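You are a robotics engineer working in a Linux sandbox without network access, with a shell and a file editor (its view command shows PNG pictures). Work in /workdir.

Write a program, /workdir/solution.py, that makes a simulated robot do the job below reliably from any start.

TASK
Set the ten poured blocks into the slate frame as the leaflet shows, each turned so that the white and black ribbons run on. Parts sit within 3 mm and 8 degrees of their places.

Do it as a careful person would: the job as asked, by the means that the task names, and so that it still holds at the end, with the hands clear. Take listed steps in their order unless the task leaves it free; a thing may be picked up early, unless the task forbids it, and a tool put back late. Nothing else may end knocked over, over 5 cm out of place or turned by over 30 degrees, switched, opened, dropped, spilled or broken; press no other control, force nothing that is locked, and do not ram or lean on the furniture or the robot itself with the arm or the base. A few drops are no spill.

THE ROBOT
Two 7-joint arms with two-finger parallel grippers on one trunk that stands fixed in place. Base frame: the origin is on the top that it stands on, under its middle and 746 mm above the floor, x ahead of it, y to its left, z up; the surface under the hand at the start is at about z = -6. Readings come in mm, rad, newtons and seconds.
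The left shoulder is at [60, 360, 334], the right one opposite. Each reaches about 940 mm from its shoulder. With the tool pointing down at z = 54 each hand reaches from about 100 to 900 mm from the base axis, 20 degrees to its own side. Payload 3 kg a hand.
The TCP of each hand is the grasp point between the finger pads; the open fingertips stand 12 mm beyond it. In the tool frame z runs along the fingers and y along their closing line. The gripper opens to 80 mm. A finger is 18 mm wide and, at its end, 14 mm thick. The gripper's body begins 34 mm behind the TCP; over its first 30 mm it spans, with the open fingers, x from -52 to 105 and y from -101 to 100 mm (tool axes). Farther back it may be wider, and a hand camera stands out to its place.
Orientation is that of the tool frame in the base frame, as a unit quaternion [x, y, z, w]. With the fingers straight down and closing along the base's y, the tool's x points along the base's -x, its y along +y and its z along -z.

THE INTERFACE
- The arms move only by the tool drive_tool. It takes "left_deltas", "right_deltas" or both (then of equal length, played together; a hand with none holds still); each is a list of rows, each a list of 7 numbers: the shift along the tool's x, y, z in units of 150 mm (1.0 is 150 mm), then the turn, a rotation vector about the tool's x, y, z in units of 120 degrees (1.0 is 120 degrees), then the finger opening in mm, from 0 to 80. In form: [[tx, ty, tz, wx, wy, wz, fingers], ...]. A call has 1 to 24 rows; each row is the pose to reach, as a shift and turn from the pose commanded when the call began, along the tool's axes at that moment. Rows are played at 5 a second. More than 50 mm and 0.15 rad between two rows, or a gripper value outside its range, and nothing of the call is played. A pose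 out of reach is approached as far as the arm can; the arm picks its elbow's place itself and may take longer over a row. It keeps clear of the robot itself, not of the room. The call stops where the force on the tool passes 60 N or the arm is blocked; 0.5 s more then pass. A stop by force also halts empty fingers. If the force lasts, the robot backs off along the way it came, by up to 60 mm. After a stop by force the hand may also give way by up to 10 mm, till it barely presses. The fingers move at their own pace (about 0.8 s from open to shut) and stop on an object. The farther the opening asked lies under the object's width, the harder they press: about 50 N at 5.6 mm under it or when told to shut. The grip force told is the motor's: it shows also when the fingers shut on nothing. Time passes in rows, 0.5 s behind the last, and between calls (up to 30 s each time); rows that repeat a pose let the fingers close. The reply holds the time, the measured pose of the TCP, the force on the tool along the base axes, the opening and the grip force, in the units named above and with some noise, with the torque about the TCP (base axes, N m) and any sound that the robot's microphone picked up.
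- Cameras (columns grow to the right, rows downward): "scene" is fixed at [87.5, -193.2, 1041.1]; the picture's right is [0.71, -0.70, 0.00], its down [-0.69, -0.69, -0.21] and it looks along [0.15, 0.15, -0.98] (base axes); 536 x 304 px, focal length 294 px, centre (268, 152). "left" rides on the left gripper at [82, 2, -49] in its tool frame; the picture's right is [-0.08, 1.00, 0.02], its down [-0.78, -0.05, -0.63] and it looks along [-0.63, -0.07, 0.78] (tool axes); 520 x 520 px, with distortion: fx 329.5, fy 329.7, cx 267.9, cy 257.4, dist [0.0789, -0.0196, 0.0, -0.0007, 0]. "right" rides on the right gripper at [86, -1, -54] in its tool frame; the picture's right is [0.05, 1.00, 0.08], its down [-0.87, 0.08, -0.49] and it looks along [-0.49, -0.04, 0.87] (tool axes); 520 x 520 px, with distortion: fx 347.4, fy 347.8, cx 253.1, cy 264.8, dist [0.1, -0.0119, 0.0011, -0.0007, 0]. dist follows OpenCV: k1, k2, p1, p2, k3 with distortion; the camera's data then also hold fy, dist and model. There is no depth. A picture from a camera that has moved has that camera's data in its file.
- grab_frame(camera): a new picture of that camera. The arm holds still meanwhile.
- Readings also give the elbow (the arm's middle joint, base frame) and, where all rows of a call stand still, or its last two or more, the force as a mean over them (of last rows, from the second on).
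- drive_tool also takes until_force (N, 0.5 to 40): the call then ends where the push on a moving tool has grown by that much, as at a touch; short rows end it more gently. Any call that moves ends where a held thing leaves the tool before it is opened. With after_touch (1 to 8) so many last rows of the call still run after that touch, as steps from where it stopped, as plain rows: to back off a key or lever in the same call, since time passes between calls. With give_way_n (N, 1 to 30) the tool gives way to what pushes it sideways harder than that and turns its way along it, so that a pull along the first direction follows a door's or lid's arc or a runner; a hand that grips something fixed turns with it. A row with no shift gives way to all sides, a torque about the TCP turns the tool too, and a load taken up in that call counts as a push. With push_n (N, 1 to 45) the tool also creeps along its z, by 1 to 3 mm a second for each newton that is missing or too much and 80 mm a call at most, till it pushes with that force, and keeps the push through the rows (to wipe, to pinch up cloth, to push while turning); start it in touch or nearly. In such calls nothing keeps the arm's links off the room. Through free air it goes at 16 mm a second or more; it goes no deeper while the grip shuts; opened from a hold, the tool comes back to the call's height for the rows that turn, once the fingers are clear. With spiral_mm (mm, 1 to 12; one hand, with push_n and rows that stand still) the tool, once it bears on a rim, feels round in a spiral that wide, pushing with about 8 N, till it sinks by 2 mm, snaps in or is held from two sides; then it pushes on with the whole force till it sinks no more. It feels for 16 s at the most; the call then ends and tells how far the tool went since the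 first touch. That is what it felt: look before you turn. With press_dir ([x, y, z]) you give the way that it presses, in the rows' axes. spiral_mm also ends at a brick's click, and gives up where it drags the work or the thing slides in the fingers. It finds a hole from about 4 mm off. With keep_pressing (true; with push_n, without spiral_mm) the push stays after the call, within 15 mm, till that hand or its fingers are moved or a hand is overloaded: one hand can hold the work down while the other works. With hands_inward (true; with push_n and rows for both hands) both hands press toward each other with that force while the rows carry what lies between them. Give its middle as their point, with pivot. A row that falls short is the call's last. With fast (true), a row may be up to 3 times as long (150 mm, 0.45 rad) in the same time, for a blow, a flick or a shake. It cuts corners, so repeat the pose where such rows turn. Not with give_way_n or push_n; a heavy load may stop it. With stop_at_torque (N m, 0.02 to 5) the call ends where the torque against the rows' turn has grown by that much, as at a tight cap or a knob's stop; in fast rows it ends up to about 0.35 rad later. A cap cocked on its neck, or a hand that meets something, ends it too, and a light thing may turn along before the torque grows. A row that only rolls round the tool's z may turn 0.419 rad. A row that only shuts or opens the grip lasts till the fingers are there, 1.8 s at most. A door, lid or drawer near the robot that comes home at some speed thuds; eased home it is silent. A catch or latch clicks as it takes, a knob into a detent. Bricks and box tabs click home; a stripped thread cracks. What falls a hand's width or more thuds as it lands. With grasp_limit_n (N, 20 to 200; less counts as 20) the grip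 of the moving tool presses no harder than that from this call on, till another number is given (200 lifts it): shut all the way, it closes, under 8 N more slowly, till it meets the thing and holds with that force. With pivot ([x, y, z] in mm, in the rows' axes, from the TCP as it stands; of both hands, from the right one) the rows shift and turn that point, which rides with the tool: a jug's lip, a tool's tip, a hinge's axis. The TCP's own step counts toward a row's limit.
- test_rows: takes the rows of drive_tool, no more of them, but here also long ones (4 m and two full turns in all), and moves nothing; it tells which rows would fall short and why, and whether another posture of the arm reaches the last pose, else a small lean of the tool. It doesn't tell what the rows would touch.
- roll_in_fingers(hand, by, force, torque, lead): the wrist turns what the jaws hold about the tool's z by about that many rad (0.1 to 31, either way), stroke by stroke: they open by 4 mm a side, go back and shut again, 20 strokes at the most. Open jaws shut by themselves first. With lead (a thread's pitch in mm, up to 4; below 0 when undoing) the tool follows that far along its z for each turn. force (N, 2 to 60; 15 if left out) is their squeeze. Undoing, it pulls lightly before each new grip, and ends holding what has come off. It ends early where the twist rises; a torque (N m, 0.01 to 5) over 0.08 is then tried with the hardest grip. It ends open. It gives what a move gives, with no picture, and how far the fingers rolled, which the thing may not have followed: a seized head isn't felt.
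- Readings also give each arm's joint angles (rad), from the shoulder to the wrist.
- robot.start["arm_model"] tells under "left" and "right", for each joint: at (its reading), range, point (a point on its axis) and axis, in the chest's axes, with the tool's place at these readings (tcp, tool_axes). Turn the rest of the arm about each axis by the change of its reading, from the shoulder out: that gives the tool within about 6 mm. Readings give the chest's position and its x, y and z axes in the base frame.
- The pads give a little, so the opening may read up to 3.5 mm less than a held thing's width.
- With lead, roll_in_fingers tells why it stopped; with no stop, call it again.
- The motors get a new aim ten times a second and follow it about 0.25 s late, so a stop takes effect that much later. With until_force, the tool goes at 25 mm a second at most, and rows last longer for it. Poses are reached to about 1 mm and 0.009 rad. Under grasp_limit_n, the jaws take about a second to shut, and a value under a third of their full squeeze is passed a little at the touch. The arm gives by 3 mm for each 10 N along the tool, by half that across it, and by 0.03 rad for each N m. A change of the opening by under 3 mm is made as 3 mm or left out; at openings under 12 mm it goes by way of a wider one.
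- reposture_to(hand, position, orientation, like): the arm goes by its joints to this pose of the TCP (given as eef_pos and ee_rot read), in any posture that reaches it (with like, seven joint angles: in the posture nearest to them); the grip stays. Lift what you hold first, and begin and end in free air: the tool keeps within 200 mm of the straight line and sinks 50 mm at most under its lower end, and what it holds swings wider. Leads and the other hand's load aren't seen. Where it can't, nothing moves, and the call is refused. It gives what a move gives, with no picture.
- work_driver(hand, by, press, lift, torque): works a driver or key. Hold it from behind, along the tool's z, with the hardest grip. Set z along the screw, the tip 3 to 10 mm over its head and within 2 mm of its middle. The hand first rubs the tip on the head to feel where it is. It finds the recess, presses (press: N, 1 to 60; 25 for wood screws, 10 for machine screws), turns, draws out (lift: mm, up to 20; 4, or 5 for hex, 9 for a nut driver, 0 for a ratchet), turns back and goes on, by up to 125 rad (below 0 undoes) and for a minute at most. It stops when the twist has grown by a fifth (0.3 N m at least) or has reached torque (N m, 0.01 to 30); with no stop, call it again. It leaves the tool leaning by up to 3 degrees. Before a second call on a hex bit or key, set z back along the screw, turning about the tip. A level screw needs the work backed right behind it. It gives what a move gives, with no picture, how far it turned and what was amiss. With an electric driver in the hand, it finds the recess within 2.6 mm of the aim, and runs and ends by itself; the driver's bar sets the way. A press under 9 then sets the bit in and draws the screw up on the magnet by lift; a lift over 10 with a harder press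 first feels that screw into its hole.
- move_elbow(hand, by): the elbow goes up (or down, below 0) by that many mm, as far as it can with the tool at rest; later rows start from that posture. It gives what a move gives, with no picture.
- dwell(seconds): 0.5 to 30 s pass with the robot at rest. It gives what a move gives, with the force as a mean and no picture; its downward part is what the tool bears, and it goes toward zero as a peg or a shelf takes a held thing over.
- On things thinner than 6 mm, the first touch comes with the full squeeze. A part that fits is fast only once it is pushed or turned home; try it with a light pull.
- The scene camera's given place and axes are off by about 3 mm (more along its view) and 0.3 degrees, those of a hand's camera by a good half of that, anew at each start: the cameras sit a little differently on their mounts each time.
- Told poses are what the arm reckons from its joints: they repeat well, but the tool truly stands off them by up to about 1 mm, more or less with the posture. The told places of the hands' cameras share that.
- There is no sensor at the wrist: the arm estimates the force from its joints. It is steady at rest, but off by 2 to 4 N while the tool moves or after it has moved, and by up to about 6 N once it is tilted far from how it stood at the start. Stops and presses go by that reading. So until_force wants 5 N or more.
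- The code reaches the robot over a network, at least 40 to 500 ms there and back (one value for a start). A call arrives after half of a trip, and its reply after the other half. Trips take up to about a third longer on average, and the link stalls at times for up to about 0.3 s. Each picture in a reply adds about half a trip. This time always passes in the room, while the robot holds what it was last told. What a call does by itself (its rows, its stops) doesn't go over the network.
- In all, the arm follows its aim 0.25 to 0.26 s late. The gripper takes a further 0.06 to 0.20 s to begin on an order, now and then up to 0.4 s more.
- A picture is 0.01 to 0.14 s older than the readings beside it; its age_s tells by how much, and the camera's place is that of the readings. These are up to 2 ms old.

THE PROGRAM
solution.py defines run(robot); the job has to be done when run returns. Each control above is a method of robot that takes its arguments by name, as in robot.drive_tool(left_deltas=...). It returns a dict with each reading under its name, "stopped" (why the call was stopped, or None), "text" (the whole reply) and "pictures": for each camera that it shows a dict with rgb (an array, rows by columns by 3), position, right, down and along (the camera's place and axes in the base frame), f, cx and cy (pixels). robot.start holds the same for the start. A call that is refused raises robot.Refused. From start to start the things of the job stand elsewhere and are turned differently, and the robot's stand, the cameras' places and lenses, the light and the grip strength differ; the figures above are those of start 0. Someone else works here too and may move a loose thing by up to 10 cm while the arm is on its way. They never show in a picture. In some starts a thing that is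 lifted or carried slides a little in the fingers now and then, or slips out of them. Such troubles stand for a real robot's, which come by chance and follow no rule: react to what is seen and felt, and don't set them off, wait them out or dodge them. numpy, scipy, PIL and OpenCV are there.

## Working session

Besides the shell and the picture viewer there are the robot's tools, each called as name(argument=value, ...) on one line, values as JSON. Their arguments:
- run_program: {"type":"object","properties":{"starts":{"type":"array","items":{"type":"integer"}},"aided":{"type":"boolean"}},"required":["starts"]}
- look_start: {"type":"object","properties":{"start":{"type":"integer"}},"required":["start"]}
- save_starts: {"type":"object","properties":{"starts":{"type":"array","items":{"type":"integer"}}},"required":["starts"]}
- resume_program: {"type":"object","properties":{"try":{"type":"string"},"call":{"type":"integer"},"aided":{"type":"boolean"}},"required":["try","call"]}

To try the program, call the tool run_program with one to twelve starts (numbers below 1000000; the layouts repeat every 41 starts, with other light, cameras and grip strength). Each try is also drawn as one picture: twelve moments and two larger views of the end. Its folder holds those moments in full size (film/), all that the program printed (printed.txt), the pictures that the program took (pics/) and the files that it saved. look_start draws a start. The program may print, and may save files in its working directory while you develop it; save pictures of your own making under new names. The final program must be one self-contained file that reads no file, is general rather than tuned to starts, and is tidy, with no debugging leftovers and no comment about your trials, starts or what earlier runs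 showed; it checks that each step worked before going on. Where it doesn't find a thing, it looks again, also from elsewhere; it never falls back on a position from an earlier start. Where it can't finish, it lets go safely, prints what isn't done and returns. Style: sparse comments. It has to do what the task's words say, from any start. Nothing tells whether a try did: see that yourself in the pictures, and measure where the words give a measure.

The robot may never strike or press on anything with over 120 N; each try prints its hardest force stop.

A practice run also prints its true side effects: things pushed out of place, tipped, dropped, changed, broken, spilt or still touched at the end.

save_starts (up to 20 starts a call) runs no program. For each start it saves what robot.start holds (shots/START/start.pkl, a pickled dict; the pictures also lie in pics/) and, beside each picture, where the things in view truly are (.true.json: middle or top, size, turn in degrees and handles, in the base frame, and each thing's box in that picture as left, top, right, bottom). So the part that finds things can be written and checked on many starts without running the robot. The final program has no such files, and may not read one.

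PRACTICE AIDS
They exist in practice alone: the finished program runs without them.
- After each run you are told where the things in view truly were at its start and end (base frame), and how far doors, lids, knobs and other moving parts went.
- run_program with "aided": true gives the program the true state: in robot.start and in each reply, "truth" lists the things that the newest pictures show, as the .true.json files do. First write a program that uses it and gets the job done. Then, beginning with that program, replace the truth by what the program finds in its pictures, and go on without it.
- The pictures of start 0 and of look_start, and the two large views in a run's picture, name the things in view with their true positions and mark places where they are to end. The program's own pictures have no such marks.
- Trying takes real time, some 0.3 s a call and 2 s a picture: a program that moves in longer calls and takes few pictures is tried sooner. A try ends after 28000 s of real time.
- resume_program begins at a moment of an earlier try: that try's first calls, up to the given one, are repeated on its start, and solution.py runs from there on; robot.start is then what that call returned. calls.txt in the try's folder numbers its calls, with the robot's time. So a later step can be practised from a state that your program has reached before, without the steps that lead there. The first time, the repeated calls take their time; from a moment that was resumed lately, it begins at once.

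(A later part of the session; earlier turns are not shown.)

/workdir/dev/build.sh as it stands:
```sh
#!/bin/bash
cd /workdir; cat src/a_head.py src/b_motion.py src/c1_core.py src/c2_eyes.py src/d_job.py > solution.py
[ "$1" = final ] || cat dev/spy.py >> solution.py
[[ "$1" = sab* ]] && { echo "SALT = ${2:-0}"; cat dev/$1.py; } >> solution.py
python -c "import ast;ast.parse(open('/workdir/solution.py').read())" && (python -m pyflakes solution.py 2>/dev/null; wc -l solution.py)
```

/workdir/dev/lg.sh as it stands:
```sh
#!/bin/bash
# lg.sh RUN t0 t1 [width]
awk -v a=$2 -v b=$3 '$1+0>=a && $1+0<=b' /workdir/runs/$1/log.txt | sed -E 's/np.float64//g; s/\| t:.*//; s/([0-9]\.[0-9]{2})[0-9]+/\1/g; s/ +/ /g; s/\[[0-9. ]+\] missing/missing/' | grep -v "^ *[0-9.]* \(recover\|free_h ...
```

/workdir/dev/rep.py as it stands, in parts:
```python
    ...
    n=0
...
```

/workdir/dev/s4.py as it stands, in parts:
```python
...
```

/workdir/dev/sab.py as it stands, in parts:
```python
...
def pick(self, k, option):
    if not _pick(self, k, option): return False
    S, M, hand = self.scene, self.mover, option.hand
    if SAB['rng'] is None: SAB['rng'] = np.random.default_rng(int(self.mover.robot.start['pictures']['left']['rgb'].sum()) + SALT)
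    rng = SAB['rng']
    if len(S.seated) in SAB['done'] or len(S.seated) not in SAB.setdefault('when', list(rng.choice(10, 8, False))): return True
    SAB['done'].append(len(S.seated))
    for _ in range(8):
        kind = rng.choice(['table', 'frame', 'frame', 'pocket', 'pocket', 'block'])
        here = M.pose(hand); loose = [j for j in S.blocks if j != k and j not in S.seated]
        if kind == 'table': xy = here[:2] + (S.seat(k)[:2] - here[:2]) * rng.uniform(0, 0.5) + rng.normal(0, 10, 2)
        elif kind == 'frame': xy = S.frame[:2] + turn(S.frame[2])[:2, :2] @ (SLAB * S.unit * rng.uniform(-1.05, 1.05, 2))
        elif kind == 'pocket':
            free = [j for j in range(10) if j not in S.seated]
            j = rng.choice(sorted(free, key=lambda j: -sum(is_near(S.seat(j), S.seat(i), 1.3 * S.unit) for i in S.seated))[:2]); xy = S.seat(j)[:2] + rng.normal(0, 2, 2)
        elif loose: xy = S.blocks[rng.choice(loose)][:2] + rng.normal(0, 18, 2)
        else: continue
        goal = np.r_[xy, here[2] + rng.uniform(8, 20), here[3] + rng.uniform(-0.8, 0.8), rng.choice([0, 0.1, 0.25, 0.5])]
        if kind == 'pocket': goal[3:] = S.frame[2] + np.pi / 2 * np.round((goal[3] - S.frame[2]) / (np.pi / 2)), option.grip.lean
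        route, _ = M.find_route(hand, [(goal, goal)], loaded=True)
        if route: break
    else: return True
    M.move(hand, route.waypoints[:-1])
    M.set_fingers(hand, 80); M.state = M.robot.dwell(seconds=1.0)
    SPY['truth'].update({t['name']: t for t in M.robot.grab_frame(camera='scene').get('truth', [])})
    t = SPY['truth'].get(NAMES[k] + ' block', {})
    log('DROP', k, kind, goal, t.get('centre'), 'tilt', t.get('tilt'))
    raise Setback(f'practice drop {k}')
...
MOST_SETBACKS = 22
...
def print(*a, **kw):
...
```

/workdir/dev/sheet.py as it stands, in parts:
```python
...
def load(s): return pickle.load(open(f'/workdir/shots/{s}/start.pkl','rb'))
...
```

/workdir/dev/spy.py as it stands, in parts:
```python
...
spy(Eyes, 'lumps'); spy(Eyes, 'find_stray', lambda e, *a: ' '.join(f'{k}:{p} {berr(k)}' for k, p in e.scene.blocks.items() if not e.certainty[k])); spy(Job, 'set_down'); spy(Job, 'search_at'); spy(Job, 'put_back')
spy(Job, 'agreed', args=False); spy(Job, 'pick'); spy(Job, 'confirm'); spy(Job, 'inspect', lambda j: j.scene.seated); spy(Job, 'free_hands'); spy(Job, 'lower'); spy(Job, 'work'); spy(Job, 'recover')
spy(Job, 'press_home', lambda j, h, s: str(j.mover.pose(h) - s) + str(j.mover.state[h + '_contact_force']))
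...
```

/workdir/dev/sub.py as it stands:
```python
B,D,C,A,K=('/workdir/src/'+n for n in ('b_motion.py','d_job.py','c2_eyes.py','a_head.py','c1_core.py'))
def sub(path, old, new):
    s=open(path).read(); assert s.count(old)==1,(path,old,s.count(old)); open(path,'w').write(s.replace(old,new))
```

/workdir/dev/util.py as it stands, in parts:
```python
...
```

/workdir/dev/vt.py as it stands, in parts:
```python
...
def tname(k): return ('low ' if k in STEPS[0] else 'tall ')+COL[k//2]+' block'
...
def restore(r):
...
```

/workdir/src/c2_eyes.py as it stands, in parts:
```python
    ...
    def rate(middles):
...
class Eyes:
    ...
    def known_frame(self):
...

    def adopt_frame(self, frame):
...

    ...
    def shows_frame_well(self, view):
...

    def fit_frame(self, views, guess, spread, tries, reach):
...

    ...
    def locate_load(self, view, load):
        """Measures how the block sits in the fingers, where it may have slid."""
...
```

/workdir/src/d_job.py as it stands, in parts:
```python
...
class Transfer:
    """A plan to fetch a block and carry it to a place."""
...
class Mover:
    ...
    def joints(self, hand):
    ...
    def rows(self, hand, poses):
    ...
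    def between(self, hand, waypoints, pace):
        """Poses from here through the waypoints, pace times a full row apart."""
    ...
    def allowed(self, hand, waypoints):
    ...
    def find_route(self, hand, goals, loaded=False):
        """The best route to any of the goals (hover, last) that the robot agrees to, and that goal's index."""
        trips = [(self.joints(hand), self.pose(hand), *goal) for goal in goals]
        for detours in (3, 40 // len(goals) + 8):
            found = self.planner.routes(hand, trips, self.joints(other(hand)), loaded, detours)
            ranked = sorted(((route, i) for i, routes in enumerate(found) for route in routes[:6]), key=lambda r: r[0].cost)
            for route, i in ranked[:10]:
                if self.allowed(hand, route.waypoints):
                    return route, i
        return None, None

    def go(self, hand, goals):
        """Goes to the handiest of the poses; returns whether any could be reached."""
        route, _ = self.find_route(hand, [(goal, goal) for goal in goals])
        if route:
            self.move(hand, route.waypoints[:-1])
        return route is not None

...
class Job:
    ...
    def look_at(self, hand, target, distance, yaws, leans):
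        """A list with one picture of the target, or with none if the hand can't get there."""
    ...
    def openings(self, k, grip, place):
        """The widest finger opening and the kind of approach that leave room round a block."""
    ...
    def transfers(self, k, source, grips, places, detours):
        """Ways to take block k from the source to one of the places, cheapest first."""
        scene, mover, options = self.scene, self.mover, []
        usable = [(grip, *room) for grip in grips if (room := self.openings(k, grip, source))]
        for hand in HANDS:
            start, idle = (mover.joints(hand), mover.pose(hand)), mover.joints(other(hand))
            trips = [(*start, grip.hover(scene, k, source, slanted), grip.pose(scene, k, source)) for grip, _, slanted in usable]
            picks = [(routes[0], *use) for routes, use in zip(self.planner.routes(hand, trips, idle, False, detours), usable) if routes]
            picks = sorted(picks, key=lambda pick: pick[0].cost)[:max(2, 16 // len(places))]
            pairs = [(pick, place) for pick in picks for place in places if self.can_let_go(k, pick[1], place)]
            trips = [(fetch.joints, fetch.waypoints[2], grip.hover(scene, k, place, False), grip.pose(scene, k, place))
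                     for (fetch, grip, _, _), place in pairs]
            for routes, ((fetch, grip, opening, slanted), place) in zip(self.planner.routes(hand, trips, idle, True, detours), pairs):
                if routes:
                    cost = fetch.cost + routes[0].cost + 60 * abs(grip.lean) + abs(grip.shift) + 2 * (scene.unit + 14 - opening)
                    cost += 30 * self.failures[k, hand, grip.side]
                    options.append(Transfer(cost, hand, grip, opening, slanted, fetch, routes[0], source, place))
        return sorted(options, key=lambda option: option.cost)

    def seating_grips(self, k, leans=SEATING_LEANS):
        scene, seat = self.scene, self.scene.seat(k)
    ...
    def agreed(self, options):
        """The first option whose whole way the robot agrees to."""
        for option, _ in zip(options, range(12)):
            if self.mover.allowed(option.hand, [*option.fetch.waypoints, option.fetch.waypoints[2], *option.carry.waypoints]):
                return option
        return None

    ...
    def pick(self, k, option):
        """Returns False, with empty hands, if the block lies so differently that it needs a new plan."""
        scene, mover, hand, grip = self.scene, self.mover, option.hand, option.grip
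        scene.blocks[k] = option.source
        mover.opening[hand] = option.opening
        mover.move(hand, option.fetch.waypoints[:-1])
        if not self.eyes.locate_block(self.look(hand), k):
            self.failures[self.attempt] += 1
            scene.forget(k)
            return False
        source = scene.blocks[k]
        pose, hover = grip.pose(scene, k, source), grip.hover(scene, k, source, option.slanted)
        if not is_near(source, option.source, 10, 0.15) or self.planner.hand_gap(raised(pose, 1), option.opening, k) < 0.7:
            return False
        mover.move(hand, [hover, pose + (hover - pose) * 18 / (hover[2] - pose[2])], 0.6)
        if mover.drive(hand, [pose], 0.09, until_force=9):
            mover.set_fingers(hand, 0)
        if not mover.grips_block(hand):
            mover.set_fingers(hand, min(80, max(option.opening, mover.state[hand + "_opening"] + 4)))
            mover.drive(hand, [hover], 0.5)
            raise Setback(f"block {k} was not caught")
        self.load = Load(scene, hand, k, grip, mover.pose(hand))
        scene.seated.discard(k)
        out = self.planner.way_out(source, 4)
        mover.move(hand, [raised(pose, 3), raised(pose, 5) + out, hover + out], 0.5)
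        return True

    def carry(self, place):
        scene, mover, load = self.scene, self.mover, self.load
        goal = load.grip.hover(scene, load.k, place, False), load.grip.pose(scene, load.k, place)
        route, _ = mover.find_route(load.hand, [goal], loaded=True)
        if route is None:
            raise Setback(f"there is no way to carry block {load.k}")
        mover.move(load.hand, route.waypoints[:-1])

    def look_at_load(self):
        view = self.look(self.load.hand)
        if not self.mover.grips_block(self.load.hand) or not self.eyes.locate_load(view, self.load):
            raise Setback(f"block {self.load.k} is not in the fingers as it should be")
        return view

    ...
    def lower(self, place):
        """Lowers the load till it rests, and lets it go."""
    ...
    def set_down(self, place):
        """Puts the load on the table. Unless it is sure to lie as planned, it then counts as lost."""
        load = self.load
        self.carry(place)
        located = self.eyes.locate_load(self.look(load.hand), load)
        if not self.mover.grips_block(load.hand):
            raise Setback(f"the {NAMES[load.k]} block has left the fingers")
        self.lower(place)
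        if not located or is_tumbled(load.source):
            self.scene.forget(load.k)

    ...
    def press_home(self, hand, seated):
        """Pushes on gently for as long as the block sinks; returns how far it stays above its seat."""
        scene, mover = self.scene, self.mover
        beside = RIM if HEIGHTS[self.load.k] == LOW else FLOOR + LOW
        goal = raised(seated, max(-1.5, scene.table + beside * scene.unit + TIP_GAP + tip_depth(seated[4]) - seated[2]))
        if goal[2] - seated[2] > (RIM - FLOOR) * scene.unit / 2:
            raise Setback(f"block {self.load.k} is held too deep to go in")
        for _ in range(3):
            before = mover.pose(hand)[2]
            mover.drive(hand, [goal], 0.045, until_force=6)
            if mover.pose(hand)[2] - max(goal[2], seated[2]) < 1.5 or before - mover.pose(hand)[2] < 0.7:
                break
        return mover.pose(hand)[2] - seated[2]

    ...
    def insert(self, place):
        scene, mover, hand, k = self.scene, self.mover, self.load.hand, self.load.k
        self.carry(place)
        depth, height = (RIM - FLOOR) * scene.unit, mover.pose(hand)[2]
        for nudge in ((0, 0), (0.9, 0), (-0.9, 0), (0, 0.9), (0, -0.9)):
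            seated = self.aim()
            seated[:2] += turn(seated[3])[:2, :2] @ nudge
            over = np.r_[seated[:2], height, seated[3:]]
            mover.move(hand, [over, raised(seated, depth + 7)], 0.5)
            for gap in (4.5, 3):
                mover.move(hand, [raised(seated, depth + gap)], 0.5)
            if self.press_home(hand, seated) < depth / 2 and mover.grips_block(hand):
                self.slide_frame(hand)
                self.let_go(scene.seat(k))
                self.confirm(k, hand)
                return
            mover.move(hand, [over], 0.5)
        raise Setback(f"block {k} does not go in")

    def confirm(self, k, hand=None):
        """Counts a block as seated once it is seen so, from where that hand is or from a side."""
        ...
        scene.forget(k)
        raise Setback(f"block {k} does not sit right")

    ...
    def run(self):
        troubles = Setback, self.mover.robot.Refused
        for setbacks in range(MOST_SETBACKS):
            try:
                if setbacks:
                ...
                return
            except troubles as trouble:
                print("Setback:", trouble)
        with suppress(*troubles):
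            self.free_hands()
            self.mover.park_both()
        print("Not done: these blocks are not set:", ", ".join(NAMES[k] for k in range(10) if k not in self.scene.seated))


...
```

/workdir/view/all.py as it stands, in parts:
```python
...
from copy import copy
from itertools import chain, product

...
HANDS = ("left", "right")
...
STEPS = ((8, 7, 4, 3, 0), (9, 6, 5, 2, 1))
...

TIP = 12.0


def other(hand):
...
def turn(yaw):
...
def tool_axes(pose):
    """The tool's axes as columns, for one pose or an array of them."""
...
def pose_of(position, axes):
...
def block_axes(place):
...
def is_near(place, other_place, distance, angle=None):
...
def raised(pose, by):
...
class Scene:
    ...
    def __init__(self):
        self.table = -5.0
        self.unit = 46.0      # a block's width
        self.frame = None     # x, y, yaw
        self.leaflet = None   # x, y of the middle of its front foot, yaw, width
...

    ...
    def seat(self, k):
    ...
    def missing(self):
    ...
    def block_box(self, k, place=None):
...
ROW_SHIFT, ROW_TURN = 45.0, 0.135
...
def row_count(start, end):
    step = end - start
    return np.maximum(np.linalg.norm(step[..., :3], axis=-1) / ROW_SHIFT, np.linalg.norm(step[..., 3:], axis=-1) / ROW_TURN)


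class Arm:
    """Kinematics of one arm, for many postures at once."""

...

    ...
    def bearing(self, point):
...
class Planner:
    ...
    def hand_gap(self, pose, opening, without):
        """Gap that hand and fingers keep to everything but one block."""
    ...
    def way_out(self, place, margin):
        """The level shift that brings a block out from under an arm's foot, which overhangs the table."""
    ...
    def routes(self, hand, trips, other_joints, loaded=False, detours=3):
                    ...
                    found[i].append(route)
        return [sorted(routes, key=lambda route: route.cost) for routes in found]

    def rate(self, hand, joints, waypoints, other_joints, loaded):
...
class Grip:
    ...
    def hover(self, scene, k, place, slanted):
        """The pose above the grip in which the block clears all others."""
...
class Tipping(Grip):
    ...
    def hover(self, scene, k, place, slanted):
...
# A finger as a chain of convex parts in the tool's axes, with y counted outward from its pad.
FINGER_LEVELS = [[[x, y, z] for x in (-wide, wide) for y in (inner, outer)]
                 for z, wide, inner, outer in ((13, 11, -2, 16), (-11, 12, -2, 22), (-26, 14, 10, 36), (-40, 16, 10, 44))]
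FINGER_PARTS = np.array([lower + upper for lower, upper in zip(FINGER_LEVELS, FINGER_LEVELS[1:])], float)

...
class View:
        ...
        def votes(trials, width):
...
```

```bash
cd /workdir; python dev/rep.py 030 | cut -c1-160
```

```text
== 030_start41 first 51.1 press  relays 1
     65.5 !! SHIFT 8 [-36.09 -11.93   0.08]
     71.3 !! work the frame is not where it was 
== 030_start45 first 54.8 press 2.5 6.3 3.1 2.9 relays 1
     59.0 pick [8 T(98 left [3, 0.3, 0, False] 57 False)] -> False  
    102.4 !! SHIFT 7 [ 7.23 50.01  0.  ]
    141.6 pick [4 T(34 right [1, 0, 0, False] 57 False)] -> False  
    151.2 pick [4 T(24 right [1, 0, 0, False] 57 False)] -> False  
    196.2 !! work the frame is not where it was 
```

```bash
cd /workdir; sed -i "s/spy(Job, 'inspect', lambda j: j.scene.seated)/spy(Job, 'inspect', lambda j, *a: j.scene.seated)/" dev/spy.py; dev/build.sh sab2 1; dev/lg.sh 030_start45 130 160 200 | cut -c1-200
```

```text
1984 solution.py
 137.8 agreed -> T(34 right [1, 0, 0, False] 57 False) 
 141.6 find_blocks [[v23] False] -> S[0.69 0.70] missing []
 141.6 locate_block [v23 4] -> True S[0.69 0.70] [479.38 6.69 -0.11 -1.41 0. 0. ]err[ -4.62 -27.31 0.32 0.44] tilt0
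 141.6 pick [4 T(34 right [1, 0, 0, False] 57 False)] -> False 
 141.6 find_blocks [[]] -> S[] missing []
 147.5 agreed -> T(24 right [1, 0, 0, False] 57 False) 
 151.2 find_blocks [[v24] False] -> S[0.68 0.68] missing []
 151.2 locate_block [v24 4] -> True S[0.68 0.68] [485.57 38.93 -1.1 -1.41 0. 0. ]err[ 0.57 -0.07 -0.67 0.43] tilt0
 151.2 pick [4 T(24 right [1, 0, 0, False] 57 False)] -> False 
 151.2 find_blocks [[]] -> S[] missing []
 156.1 agreed -> T(26 right [1, 0, 0, False] 57 False) 
```

run_program(starts=[41,45], aided=true)

```text
start 41: the program ran to its end; ended at 674 s after 463 calls; force stops 0; side effects: none; picture: runs/031_start41/film.png
truly, at the start (base frame, mm): slate frame middle [359.0, 7.0, 2.0], turned -96.0 degrees; low purple block middle [353.0, 318.0, 2.0], turned -106.0 degrees; tall purple block middle [86.0, -169.0, 9.0], turned 106.0 degrees; tall blue block middle [495.0, 5.0, 9.0], turned -135.0 degrees; low blue block middle [237.0, -7.0, 2.0], turned 143.0 degrees; low green block middle [241.0, 128.0, 2.0], turned 9.0 degrees; tall green block middle [449.0, 333.0, 9.0], turned -112.0 degrees; tall yellow block middle [174.0, -270.0, 9.0], turned -21.0 degrees; low yellow block middle [413.0, -225.0, 2.0], turned -139.0 degrees; low red block middle [145.0, -51.0, 2.0], turned -16.0 degrees; tall red block middle [175.0, 262.0, 9.0], turned 53.0 degrees; leaflet middle [640.0, -27.0, 132.0], turned -95.0 degrees
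truly, at the end (base frame, mm): slate frame middle [359.0, 7.0, 2.0], turned -96.0 degrees; low purple block middle [401.0, 103.0, 12.0], turned -95.0 degrees; tall purple block middle [350.0, 109.0, 19.0], turned -96.0 degrees; tall blue block middle [395.0, 53.0, 19.0], turned -95.0 degrees; low blue block middle [345.0, 59.0, 12.0], turned -96.0 degrees; low green block middle [391.0, 3.0, 12.0], turned -96.0 degrees; tall green block middle [341.0, 8.0, 19.0], turned -96.0 degrees; tall yellow block middle [386.0, -47.0, 19.0], turned -96.0 degrees; low yellow block middle [335.0, -42.0, 12.0], turned -95.0 degrees; low red block middle [381.0, -97.0, 12.0], turned -96.0 degrees; tall red block middle [331.0, -92.0, 19.0], turned -95.0 degrees
Setback: the left hand fell short: stopped in row 9 (left hand): the held thing left the tool; the commanded pose is now the measured one
Setback: the frame is not where it was
Setback: the frame is not where it was
Setback: the frame is not where it was
Setback: the frame is not where it was
Setback: block 1 does not sit right
All ten blocks sit in the frame as the leaflet shows.
t 674 cpu 72 pics 104

start 45: the program ran to its end; ended at 637 s after 450 calls; force stops 0; side effects: none; picture: runs/031_start45/film.png
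truly, at the start (base frame, mm): slate frame middle [281.0, 92.0, 8.0], turned -98.0 degrees; low purple block middle [105.0, 1.0, 8.0], turned -9.0 degrees; tall purple block middle [151.0, 116.0, 15.0], turned 62.0 degrees; tall blue block middle [453.0, 188.0, 15.0], turned 139.0 degrees; low blue block middle [332.0, 373.0, 8.0], turned -20.0 degrees; low green block middle [474.0, -17.0, 8.0], turned -80.0 degrees; tall green block middle [400.0, 97.0, 15.0], turned 62.0 degrees; tall yellow block middle [559.0, 393.0, 15.0], turned -28.0 degrees; low yellow block middle [311.0, 278.0, 8.0], turned 69.0 degrees; low red block middle [123.0, -80.0, 8.0], turned 57.0 degrees; tall red block middle [406.0, 533.0, 15.0], turned -146.0 degrees; leaflet middle [651.0, 104.0, 139.0], turned -97.0 degrees
truly, at the end (base frame, mm): slate frame middle [281.0, 92.0, 8.0], turned -98.0 degrees; low purple block middle [327.0, 186.0, 18.0], turned -98.0 degrees; tall purple block middle [277.0, 194.0, 25.0], turned -98.0 degrees; tall blue block middle [321.0, 137.0, 25.0], turned -98.0 degrees; low blue block middle [270.0, 144.0, 18.0], turned -98.0 degrees; low green block middle [312.0, 87.0, 18.0], turned -99.0 degrees; tall green block middle [263.0, 94.0, 25.0], turned -99.0 degrees; tall yellow block middle [305.0, 37.0, 25.0], turned -99.0 degrees; low yellow block middle [256.0, 44.0, 18.0], turned -98.0 degrees; low red block middle [298.0, -12.0, 18.0], turned -98.0 degrees; tall red block middle [248.0, -5.0, 25.0], turned -98.0 degrees
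Setback: the frame is not where it was
Setback: the frame is not where it was
Setback: the frame is not where it was
Setback: the frame is not where it was
Setback: the frame is not where it was
All ten blocks sit in the frame as the leaflet shows.
t 637 cpu 55 pics 98
```

```bash
cd /workdir; python dev/rep.py 031 | cut -c1-160
```

```text
== 031_start41 first 52.9 press 2.0 5.5 0.5 0.2 1.9 2.2 0.7 1.9 0.3 1.0 2.0 relays 6
     67.8 !! SHIFT 8 [-36.09 -11.93   0.08]
     70.1 !! work the left hand fell short: stopped in row 9 (left hand): the held thing left the tool; the commanded pose is now the measured one 
    104.8 pick [8 T(51 right [2, np.float64(0.3499999999999999), np.float64(10.15805976022604), True, array([-8.6 ,  0.  ,  5.41]), np.float64(0.330638360460702
    182.3 !! SHIFT 7 [ 4.88 50.16  0.  ]
    187.7 !! work the frame is not where it was 
    310.3 !! SHIFT 0 [ -4.89 -50.16   0.  ]
    313.9 !! work the frame is not where it was 
    402.3 !! SHIFT 6 [ -4.48 -98.49  -0.2 ]
    407.1 !! work the frame is not where it was 
    553.2 !! SHIFT 1 [ 45.98 -17.03   0.18]
    561.7 !! work the frame is not where it was 
    634.5 !! confirm block 1 does not sit right 
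== 031_start45 first 57.1 press 1.6 0.9 1.2 2.4 2.7 0.9 0.6 1.6 1.1 0.8 relays 6
     99.3 !! SHIFT 7 [ 7.43 49.96  0.  ]
    107.5 !! work the frame is not where it was 
    266.0 !! SHIFT 0 [-10.6   -2.31  -0.28]
    271.3 !! work the frame is not where it was 
    373.8 !! SHIFT 6 [ 7.2 50.   0. ]
    378.5 !! work the frame is not where it was 
    442.9 !! SHIFT 5 [38.68 18.61 -0.06]
    451.1 !! work the frame is not where it was 
    562.7 !! SHIFT 1 [-28.93  39.8    0.08]
    569.0 !! work the frame is not where it was 
```

```bash
cd /workdir; dev/lg.sh 031_start41 605 680 220 | grep -v "find_blocks" | cut -c1-220
```

```text
 610.1 locate_block [v91 1] -> True S[0.69 0.69] [361.34 201.79 -9.08 -1.47 0. 0. ]err[ 1.34 -0.21 -2.62 -0.33] tilt0
 616.3 pick [1 T(22 right [1, 0, 0, False] 57 False)] -> True 
 617.6 locate_load [v92 L(1 [-0.29 0.1 16.08] [ 0.07 -0.24 -0.34])] -> True S[0.73 0.73 0.72 0.73] err[ 1.5 -0.23 -1.98 0.18] tilt0
 617.6 track_frame [[v92]] -> True S[0.77 0.77 0.51 0.29 0.36 0.20] [361.1 6.56 264.51 -10.21 43. ] err[ 2.1 -0.44 -0.51]
 625.2 press_home [right [351.8 108.62 31.39 -0.1 0. ]] -> 2.01 [ 0.5 0.08 2.01 0. -0. ][0.3, 0.7, 4.4]
 628.1 locate_block [v93 1] -> True S[0.63 0.71 0.71 0.77 0.59 0.72 0.70 0.71] [350.44 109.11 4.07 -1.68 0. 0. ]err[ 0.44 0.11 0.53 -0.15] tilt0
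 628.1 track_frame [[v93]] -> True S[0.84 0.84 0.57 0.41 0.39 0.26] [361.57 6.58 264.37 -11.03 43. ] err[ 2.57 -0.42 0.35]
 630.7 locate_block [v94 1] -> True S[0.67 0.78 0.64 0.63 0.70 0.58 0.61 0.60] [350.42 109.23 4.99 -1.67 0. 0. ]err[0.42 0.23 1.45 0.28] tilt0
 630.7 track_frame [[v94]] -> True S[0.94 0.94 0.49 0.24 0.33 0.29] [359.52 6.66 264.44 -9.01 43. ] err[ 0.52 -0.34 0.42]
 634.5 locate_block [v95 1] -> True S[0.72 0.66 0.68 0.69 0.64 0.63 0.64 0.58] [350.01 108.81 9.78 -1.68 0. 0. ]err[ 0.01 -0.19 6.24 -0.24] tilt0
 634.5 track_frame [[v95]] -> True S[0.98 0.98 0.59 0.31 0.41 0.18] [358.78 6.17 264.4 -8.7 43. ] err[-0.22 -0.83 0.38]
 634.5 !! confirm block 1 does not sit right 
 637.9 track_frame [[v96 v97]] -> True S[0.84 0.84 0.54 0.30 0.48 0.30] [358.34 6.65 264.39 -7.56 43. ] err[-0.66 -0.35 0.37]
 637.9 inspect [[[v96 v97]]] -> None {0, 2, 3, 4, 5, 6, 7, 8, 9}
 637.9 lumps [[v96 v97]] -> [[532. 512. 17.44] [ 52. 472. 17.44]] S[] 
 645.0 lumps [[v98]] -> [] S[] 
 648.6 lumps [[v98 v99]] -> [[328. -40. 17.44]] S[] 
 653.1 lumps [[v98 v99 v100]] -> [[328. -40. 17.44]] S[] 
 653.1 find_stray [[v98 v99 v100] [352.93 110.92 -7.56 4.54 0. 0. ]] -> True S[0.22 0.23 0.53 0.55 0.51 0.55 0.51 0.53] 1:[350.54 109.45 3.92 -1.66 0. 0. ] err[0.54 0.45 0.38 1.06] tilt0
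 653.1 search_at [[352.93 105.19 -7.56 4.54 0. 0. ]] -> [[352.93 110.92 -7.56 4.54 0. 0. ] [350.06 110.92 -7.56 4.54 0. 0. ] [355.79 108.05 -7.56 4.54 0. 0. ] [349.74 109.85 2.5 4.54 0. 0. ] [349.74 106.98 9.9 4.54 0. 0.
 663.6 locate_block [v101 1] -> True S[0.64 0.63 0.60 0.67 0.69 0.72 0.66 0.62] [350.67 108.9 3.57 -1.66 0. 0. ]err[ 0.67 -0.1 0.03 0.86] tilt0
 663.6 track_frame [[v101]] -> True S[0.94 0.94 0.49 0.24 0.31 0.34] [359.52 6.37 264.46 -8.58 43. ] err[ 0.52 -0.63 0.44]
 663.6 confirm [1] -> None 
 666.4 track_frame [[v102]] -> True S[0.99 0.98 0.56 0.23 0.62 0.25] [358.92 6.51 264.4 -8.68 43. ] err[-0.08 -0.49 0.38]
 670.5 track_frame [[v103]] -> True S[0.98 0.98 0.59 0.17 0.66 0.33] [358.89 5.99 264.37 -8.76 43. ] err[-0.11 -1.01 0.35]
 674.4 inspect [] -> None {0, 1, 2, 3, 4, 5, 6, 7, 8, 9}
 674.4 work [] -> None 
```

```bash
cd /workdir/dev; cat > t27.py <<'E'
"""aim error with drifting and anchored table height"""
from vt import *
import pickle
res={}
for d in sorted(sum([glob.glob(f'/workdir/runs/{a}*') for a in sys.argv[1:]],[])):
    rs=[pickle.load(open(f,'rb')) for f in sorted(glob.glob(d+'/v*.pkl'))]
    first=next(r for r in rs if np.any(r['mounts']['left'])); z0=first['scene']['table']
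    for mode,sz in (('drift',.7),('anchor',.7),('anchor.4',.4),('anchor1.2',1.2)):
        cur=None; prev=None
        for r in rs:
            if r['by'][0] not in ('look_at_load','confirm'): continue
            S,E,v,L=restore(r)
            if cur is not None: E.adopt_frame(cur)
            if L: E.locate_load(v,L)
            vs=[v]
            if L and prev is not None: vs=[prev,v]
            elif L and not E.shows_frame_well(v): prev=v; continue
            prev=None
            g=E.known_frame()
            if mode!='drift': g[2]=z0
            fr,s=E.fit_frame(vs,g,np.array([1.2, 1.2, sz, 0.008, 0]),800,8)
            if s<.55: continue
            cur=fr; E.adopt_frame(fr)
            tf,tb=r['truth'].get('slate frame'),L and r['truth'].get(tname(L.k))
            if L and tf and tb:
                end=rs[-1]['truth'][tname(L.k)]['centre']
                e=(S.seat(L.k)[:2]-S.block_box(L.k)[0][:2])-(np.array(end[:2])-tb['centre'][:2])
                e=turn(pose_of(v.tcp,v.tool)[3])[:2,:2].T@e
                if np.abs(e).max()<5: res.setdefault(mode,[]).append([*e,fr[2]-z0,s])
for m,x in res.items():
    x=np.array(x); print(m,len(x),'mean',x.mean(0),'std',x.std(0),'max',np.abs(x).max(0))
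E
python t27.py 026 027 028
```

```text
drift 184 mean [-0.06  0.    0.02  0.78] std [0.62 0.62 0.34 0.07] max [2.02 1.68 1.38 0.94]
anchor 184 mean [-0.07  0.    0.03  0.78] std [0.63 0.62 0.33 0.07] max [2.02 1.68 1.19 0.93]
anchor.4 184 mean [-0.07  0.    0.04  0.78] std [0.62 0.62 0.29 0.07] max [2.02 1.7  0.98 0.93]
anchor1.2 184 mean [-0.07 -0.    0.03  0.78] std [0.64 0.63 0.39 0.07] max [2.02 1.68 2.26 0.93]
```

```bash
cd /workdir; cp -r src dev/bak/src_0104b; for f in src/*.py; do awk -v f=$f 'length>120{n++} END{print f, n}' $f; done; awk 'length>120{print FILENAME":"FNR": "$0}' src/a_head.py src/b_motion.py src/c1_core.py src/d_job.py | sed 's/  */ /g' | cut -c1-175; which black ruff flake8 pycodestyle 2>/dev/null; python -m pyflakes --version
```

```text
src/a_head.py 1
src/b_motion.py 5
src/c1_core.py 6
src/c2_eyes.py 25
src/d_job.py 15
src/a_head.py:30: NAMES = [("low " if k in STEPS[0] else "tall ") + ("purple", "blue", "green", "yellow", "red")[k // 2] for k in range(10)]
src/b_motion.py:45: return np.maximum(np.linalg.norm(step[..., :3], axis=-1) / ROW_SHIFT, np.linalg.norm(step[..., 3:], axis=-1) / ROW_TURN)
src/b_motion.py:215: for i, route in zip(owners[batch], self.rate(hand, joints, np.array(waypoints[batch]), other_joints, loaded)):
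src/b_motion.py:236: strain = 0.5 * np.maximum(25 - room, 0) + 0.6 * np.maximum(20 - robot, 0) + 120 * np.maximum(0.15 - slack, 0)
src/b_motion.py:237: strain += 60 * np.maximum(0.9 - history[n, :, 3], 0) + 80 * np.maximum(0.45 - history[n, :, 5], 0) # stretched elbow, wrist
src/b_motion.py:272: pose = np.r_[scene.block_box(k, place)[0] + block_axes(place) @ self.point, place[3] + self.side * np.pi / 2, lean]
src/c1_core.py:7: for z, wide, inner, outer in ((13, 11, -2, 16), (-11, 12, -2, 22), (-26, 14, 10, 36), (-40, 16, 10, 44))]
src/c1_core.py:26: points = start + np.linspace(0.03, size - 0.03, max(1, round(size / length)) + 1)[:, None] * (end - start) / size
src/c1_core.py:87: bent = [x * radial + 2 * p1 * x * y + p2 * (square + 2 * x * x), y * radial + p1 * (square + 2 * y * y) + 2 * p2 * x * y]
src/c1_core.py:147: trials = np.random.default_rng(0).normal(0, 1, (tries, len(guess))) * np.linspace(0, 1.2, tries)[:, None] ** 0.5
src/c1_core.py:148: scores = np.concatenate([votes(part, 2.5)[1].max(-1).sum(-1) for part in np.array_split(trials, tries // 200 + 1)])
src/c1_core.py:155: trials = trials + np.linalg.solve(weighted @ slopes.T + np.eye(len(guess)), weighted @ miss[..., None] - trials[..., None])[..., 0]
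src/d_job.py:82: self.state = self.robot.drive_tool(**self.rows(hand, self.between(hand, chunk[-1:], 0.1)), **options)
src/d_job.py:104: ranked = sorted(((route, i) for i, routes in enumerate(found) for route in routes[:6]), key=lambda r: r[0].cost)
src/d_job.py:189: views = self.look_at(hand, target, distance, self.mover.arms[hand].bearing(target) + side + np.array(spins), leans)
src/d_job.py:260: """Looks closer at hints, those near lost blocks first, then all over the table, for as long as one is missing."""
src/d_job.py:283: self.on_table = [[0, 0], scene.frame[:2], *(place[:2] for k, place in scene.blocks.items() if self.eyes.certainty[k]),
src/d_job.py:311: trips = [(*start, grip.hover(scene, k, source, slanted), grip.pose(scene, k, source)) for grip, _, slanted in usable]
src/d_job.py:312: picks = [(routes[0], *use) for routes, use in zip(self.planner.routes(hand, trips, idle, False, detours), usable) if routes]
src/d_job.py:317: for routes, ((fetch, grip, opening, slanted), place) in zip(self.planner.routes(hand, trips, idle, True, detours), pairs):
src/d_job.py:319: cost = fetch.cost + routes[0].cost + 60 * abs(grip.lean) + abs(grip.shift) + 2 * (scene.unit + 14 - opening)
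src/d_job.py:326: if self.planner.way_out(seat, 0).any() or any(is_near(seat, place, scene.unit) for j, place in scene.blocks.items() if j != k):
src/d_job.py:379: grips = [grip for grip in grips if block_axes(place) @ grip.point @ tool_axes(grip.pose(scene, k, place))[:, 2] < 3]
src/d_job.py:398: if self.mover.allowed(option.hand, [*option.fetch.waypoints, option.fetch.waypoints[2], *option.carry.waypoints]):
src/d_job.py:416: if not is_near(source, option.source, 10, 0.15) or self.planner.hand_gap(raised(pose, 1), option.opening, k) < 0.7:
src/d_job.py:608: self.lower(np.r_[here[:2], max(tops, default=scene.table), here[3] - load.grip.side * np.pi / 2, 0, load.source[5]])
src/d_job.py:664: print("Not done: these blocks are not set:", ", ".join(NAMES[k] for k in range(10) if k not in self.scene.seated))
python3.13: No module named pyflakes
```

```bash
cd /workdir/dev; python - <<'E'
from sub import *
# ---- head
sub(A, '''NAMES = [("low " if k in STEPS[0] else "tall ") + ("purple", "blue", "green", "yellow", "red")[k // 2] for k in range(10)]
''', '''COLOURS = ("purple", "blue", "green", "yellow", "red")
NAMES = [f"{'low' if k in STEPS[0] else 'tall'} {COLOURS[k // 2]} block" for k in range(10)]
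''')
sub(A, '''TIP = 12.0
''', '''TIP = 12.0  # from the TCP to the fingertips
''')
sub(A, '''        self.table = -5.0
        self.unit = 46.0      # a block's width
''', '''        self.table = -5.0     # the table's height, a guess until the frame is measured
        self.unit = 46.0      # a block's width, likewise
''')
# ---- motion
sub(B, '''    step = end - start
    return np.maximum(np.linalg.norm(step[..., :3], axis=-1) / ROW_SHIFT, np.linalg.norm(step[..., 3:], axis=-1) / ROW_TURN)
''', '''    shift, spin = (np.linalg.norm(part, axis=-1) for part in np.split(end - start, [3], -1))
    return np.maximum(shift / ROW_SHIFT, spin / ROW_TURN)
''')
sub(B, '''            for i, route in zip(owners[batch], self.rate(hand, joints, np.array(waypoints[batch]), other_joints, loaded)):
''', '''            rated = self.rate(hand, joints, np.array(waypoints[batch]), other_joints, loaded)
            for i, route in zip(owners[batch], rated):
''')
sub(B, '''            strain = 0.5 * np.maximum(25 - room, 0) + 0.6 * np.maximum(20 - robot, 0) + 120 * np.maximum(0.15 - slack, 0)
            strain += 60 * np.maximum(0.9 - history[n, :, 3], 0) + 80 * np.maximum(0.45 - history[n, :, 5], 0)  # stretched elbow, wrist
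''', '''            elbow, wrist = history[n, :, 3], history[n, :, 5]
            comforts = (room, 25, 0.5), (robot, 20, 0.6), (slack, 0.15, 120), (elbow, 0.9, 60), (wrist, 0.45, 80)
            strain = sum(weight * np.maximum(wanted - value, 0) for value, wanted, weight in comforts)
''')
sub(B, '''        pose = np.r_[scene.block_box(k, place)[0] + block_axes(place) @ self.point, place[3] + self.side * np.pi / 2, lean]
''', '''        point = scene.block_box(k, place)[0] + block_axes(place) @ self.point
        pose = np.r_[point, place[3] + self.side * np.pi / 2, lean]
''')
# ---- core
sub(K, '''FINGER_LEVELS = [[[x, y, z] for x in (-wide, wide) for y in (inner, outer)]
                 for z, wide, inner, outer in ((13, 11, -2, 16), (-11, 12, -2, 22), (-26, 14, 10, 36), (-40, 16, 10, 44))]
''', '''FINGER_LEVELS = [list(product((-wide, wide), (inner, outer), [z])) for z, wide, inner, outer
                 in ((13, 11, -2, 16), (-11, 12, -2, 22), (-26, 14, 10, 36), (-40, 16, 10, 44))]
''')
sub(K, '''        points = start + np.linspace(0.03, size - 0.03, max(1, round(size / length)) + 1)[:, None] * (end - start) / size
''', '''        marks = np.linspace(0.03, size - 0.03, max(1, round(size / length)) + 1)
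        points = start + marks[:, None] * (end - start) / size
''')
sub(K, '''        bent = [x * radial + 2 * p1 * x * y + p2 * (square + 2 * x * x), y * radial + p1 * (square + 2 * y * y) + 2 * p2 * x * y]
''', '''        bent = [x * radial + 2 * p1 * x * y + p2 * (square + 2 * x * x),
                y * radial + 2 * p2 * x * y + p1 * (square + 2 * y * y)]
''')
sub(K, '''            trials = np.random.default_rng(0).normal(0, 1, (tries, len(guess))) * np.linspace(0, 1.2, tries)[:, None] ** 0.5
            scores = np.concatenate([votes(part, 2.5)[1].max(-1).sum(-1) for part in np.array_split(trials, tries // 200 + 1)])
''', '''            trials = np.random.default_rng(0).normal(0, np.linspace(0, 1.2, tries)[:, None] ** 0.5, (tries, len(guess)))
            batches = np.array_split(trials, tries // 200 + 1)
            scores = np.concatenate([votes(batch, 2.5)[1].max(-1).sum(-1) for batch in batches])
''')
sub(K, '''            trials = trials + np.linalg.solve(weighted @ slopes.T + np.eye(len(guess)), weighted @ miss[..., None] - trials[..., None])[..., 0]
''', '''            pull = weighted @ miss[..., None] - trials[..., None]
            trials = trials + np.linalg.solve(weighted @ slopes.T + np.eye(len(guess)), pull)[..., 0]
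''')
# ---- job
sub(D, '''                    self.state = self.robot.drive_tool(**self.rows(hand, self.between(hand, chunk[-1:], 0.1)), **options)
''', '''                    rest = self.between(hand, chunk[-1:], 0.1)
                    self.state = self.robot.drive_tool(**self.rows(hand, rest), **options)
''')
sub(D, '''            ranked = sorted(((route, i) for i, routes in enumerate(found) for route in routes[:6]), key=lambda r: r[0].cost)
            for route, i in ranked[:10]:
                if self.allowed(hand, route.waypoints):
                    return route, i
        return None, None
''', '''            for route in cheapest(route for routes in found for route in routes[:6])[:10]:
                if self.allowed(hand, route.waypoints):
                    return route
        return None
''')
sub(D, '''that the robot agrees to, and that goal's index."""''', '''that the robot agrees to."""''')
sub(D, 'route, _ = self.find_route(hand, [(goal', 'route = self.find_route(hand, [(goal')
sub(D, 'route, _ = mover.find_route(load.hand', 'route = mover.find_route(load.hand')
sub('/workdir/dev/sab.py', 'route, _ = M.find_route', 'route = M.find_route')
sub(B, '''        return [sorted(routes, key=lambda route: route.cost) for routes in found]
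''', '''        return [cheapest(routes) for routes in found]
''')
sub(B, '''class Arm:
''', '''def cheapest(plans):
    return sorted(plans, key=lambda plan: plan.cost)


class Arm:
''')
sub(D, '''            views = self.look_at(hand, target, distance, self.mover.arms[hand].bearing(target) + side + np.array(spins), leans)
            if views:
''', '''            yaws = self.mover.arms[hand].bearing(target) + side + np.array(spins)
            if views := self.look_at(hand, target, distance, yaws, leans):
''')
sub(D, '''"""Looks closer at hints, those near lost blocks first, then all over the table, for as long as one is missing."""''',
 '''"""While a block is missing, looks closer at hints, those near lost blocks first, then all over the table."""''')
sub(D, '''        self.on_table = [[0, 0], scene.frame[:2], *(place[:2] for k, place in scene.blocks.items() if self.eyes.certainty[k]),
                         *([x, y] + side * width * turn(yaw)[:2, 0] for side in (-0.5, 0.5))]
''', '''        recognised = [place[:2] for k, place in scene.blocks.items() if self.eyes.certainty[k]]
        leaflet_ends = [[x, y] + side * width * turn(yaw)[:2, 0] for side in (-0.5, 0.5)]
        self.on_table = [[0, 0], scene.frame[:2], *recognised, *leaflet_ends]
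''')
sub(D, '''        scene, mover, options = self.scene, self.mover, []
        usable = [(grip, *room) for grip in grips if (room := self.openings(k, grip, source))]
        for hand in HANDS:
            start, idle = (mover.joints(hand), mover.pose(hand)), mover.joints(other(hand))
            trips = [(*start, grip.hover(scene, k, source, slanted), grip.pose(scene, k, source)) for grip, _, slanted in usable]
            picks = [(routes[0], *use) for routes, use in zip(self.planner.routes(hand, trips, idle, False, detours), usable) if routes]
''', '''        scene, mover, options = self.scene, self.mover, []
        usable = [(grip, *room) for grip in grips if (room := self.openings(k, grip, source))]
        for hand in HANDS:
            start, idle = (mover.joints(hand), mover.pose(hand)), mover.joints(other(hand))
            trips = [(*start, grip.hover(scene, k, source, slanted), grip.pose(scene, k, source))
                     for grip, _, slanted in usable]
            fetches = self.planner.routes(hand, trips, idle, False, detours)
            picks = [(routes[0], *use) for routes, use in zip(fetches, usable) if routes]
''')
sub(D, '''            for routes, ((fetch, grip, opening, slanted), place) in zip(self.planner.routes(hand, trips, idle, True, detours), pairs):
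                if routes:
                    cost = fetch.cost + routes[0].cost + 60 * abs(grip.lean) + abs(grip.shift) + 2 * (scene.unit + 14 - opening)
                    cost += 30 * self.failures[k, hand, grip.side]
                    options.append(Transfer(cost, hand, grip, opening, slanted, fetch, routes[0], source, place))
        return sorted(options, key=lambda option: option.cost)
''', '''            carries = self.planner.routes(hand, trips, idle, True, detours)
            for routes, ((fetch, grip, opening, slanted), place) in zip(carries, pairs):
                if routes:
                    awkward = 60 * abs(grip.lean) + abs(grip.shift) + 2 * (scene.unit + 14 - opening)
                    cost = fetch.cost + routes[0].cost + awkward + 30 * self.failures[k, hand, grip.side]
                    options.append(Transfer(cost, hand, grip, opening, slanted, fetch, routes[0], source, place))
        return cheapest(options)
''')
sub(D, '''                break
        return sorted(options, key=lambda option: option.cost)
''', '''                break
        return cheapest(options)
''')
sub(D, '''        if self.planner.way_out(seat, 0).any() or any(is_near(seat, place, scene.unit) for j, place in scene.blocks.items() if j != k):
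''', '''        taken = any(is_near(seat, place, scene.unit) for j, place in scene.blocks.items() if j != k)
        if taken or self.planner.way_out(seat, 0).any():
''')
sub(D, '''            grips = [grip for grip in grips if block_axes(place) @ grip.point @ tool_axes(grip.pose(scene, k, place))[:, 2] < 3]
''', '''            grips = [grip for grip in grips
                     if block_axes(place) @ grip.point @ tool_axes(grip.pose(scene, k, place))[:, 2] < 3]
''')
sub(D, '''        for option, _ in zip(options, range(12)):
            if self.mover.allowed(option.hand, [*option.fetch.waypoints, option.fetch.waypoints[2], *option.carry.waypoints]):
''', '''        for option in islice(options, 12):
            fetch, carry = option.fetch.waypoints, option.carry.waypoints
            if self.mover.allowed(option.hand, [*fetch, fetch[2], *carry]):
''')
sub(A, 'from itertools import chain, product', 'from itertools import chain, islice, product')
sub(D, '''        if not is_near(source, option.source, 10, 0.15) or self.planner.hand_gap(raised(pose, 1), option.opening, k) < 0.7:
''', '''        cramped = self.planner.hand_gap(raised(pose, 1), option.opening, k) < 0.7
        if cramped or not is_near(source, option.source, 10, 0.15):
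''')
sub(D, '''        self.lower(np.r_[here[:2], max(tops, default=scene.table), here[3] - load.grip.side * np.pi / 2, 0, load.source[5]])
''', '''        yaw = here[3] - load.grip.side * np.pi / 2
        self.lower(np.r_[here[:2], max(tops, default=scene.table), yaw, 0, load.source[5]])
''')
sub(D, '''        troubles = Setback, self.mover.robot.Refused
        for setbacks in range(MOST_SETBACKS):
''', '''        for setbacks in range(MOST_SETBACKS):
''')
sub(D, '''            except troubles as trouble:
                print("Setback:", trouble)
        with suppress(*troubles):
''', '''            except Exception as trouble:  # whatever went wrong, the hands must not be left holding a block
                print(f"{type(trouble).__name__}: {trouble}")
        with suppress(Setback, self.mover.robot.Refused):
''')
sub(D, '''        print("Not done: these blocks are not set:", ", ".join(NAMES[k] for k in range(10) if k not in self.scene.seated))
''', '''        loose = [NAMES[k] for k in range(10) if k not in self.scene.seated]
        print("Not done:", "setting the " + ", ".join(loose) if loose else "the last check of the picture")
''')
sub(D, 'f"block {k} was not caught"', 'f"the {NAMES[k]} was not caught"')
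sub(D, 'f"there is no way to carry block {load.k}"', 'f"there is no way to carry the {NAMES[load.k]}"')
sub(D, 'f"block {self.load.k} is not in the fingers as it should be"', 'f"the {NAMES[self.load.k]} is not in the fingers as it should be"')
sub(D, 'f"the {NAMES[load.k]} block has left the fingers"', 'f"the {NAMES[load.k]} has left the fingers"')
sub(D, 'f"block {self.load.k} is held too deep to go in"', 'f"the {NAMES[self.load.k]} is held too deep to go in"')
sub(D, 'f"block {k} does not go in"', 'f"the {NAMES[k]} does not go in"')
sub(D, 'f"block {k} does not sit right"', 'f"the {NAMES[k]} does not sit right"')
E
sed -i "s/NAMES\[k\] + ' block'/NAMES[k]/g" spy.py sab.py; awk 'length>120{print FNR": "$0}' ../src/c2_eyes.py | sed 's/  */ /g' | cut -c1-60
```

```text
30: SHADING = np.linalg.qr(np.column_stack([np.tile(np.eye(3
60: return np.stack([x + side * np.cos(yaw) - back * np.sin(
202: lambda points, places: on_leaflet(points, places, table
215: pixels = view.project(np.array([on_leaflet(pocket + dis
241: foot = ~behind_box(FOOT_EDGES, eye, np.array([0, 0, RIM
273: found = support > 0.55 and all(self.fit_frame(views, fr
280: guesses = find_slabs(views, lambda r, g, b: [r, r - b],
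289: guesses.append(np.r_[place[:3] - turn(place[3]) @ [*POC
327: return np.concatenate([change] + [(view.project(self.la
328: for (view, points, pixels), slack in zip(sights, values
349: detail = cv2.blur(np.abs(image - cv2.blur(image, (7, 7)
373: covered = self.hidden(view, laid, [k, *without]) | behi
416: """Settles each (likeness, place) that one face gave at
425: """Notes where the loose blocks lie. Returns the places
428: fallen = {k for k, place in scene.blocks.items() if not
487: weight = np.clip(4 * facing(view, centres, axes)[:, :1]
508: solids = [(self.lay(np.column_stack([BRASS_AT + corners
532: usable = view.shows(pixels) & (sight[..., 2] > 0.45 * n
557: found = [sighting for view in views for sighting in sel
563: aslant = evolve(lambda *poses: self.face_match(views, k
568: """Middles, axes and free ways of block k that account 
572: turns = Rotation.from_euler("yz", np.column_stack([np.f
575: turns, heights, free = Rotation.from_quat(random.normal
585: for *guess, free in (*self.guesses_by_face(views, k, sp
593: rating = support + 0.5 * cover + 0.5 * match.max() + 0.
```

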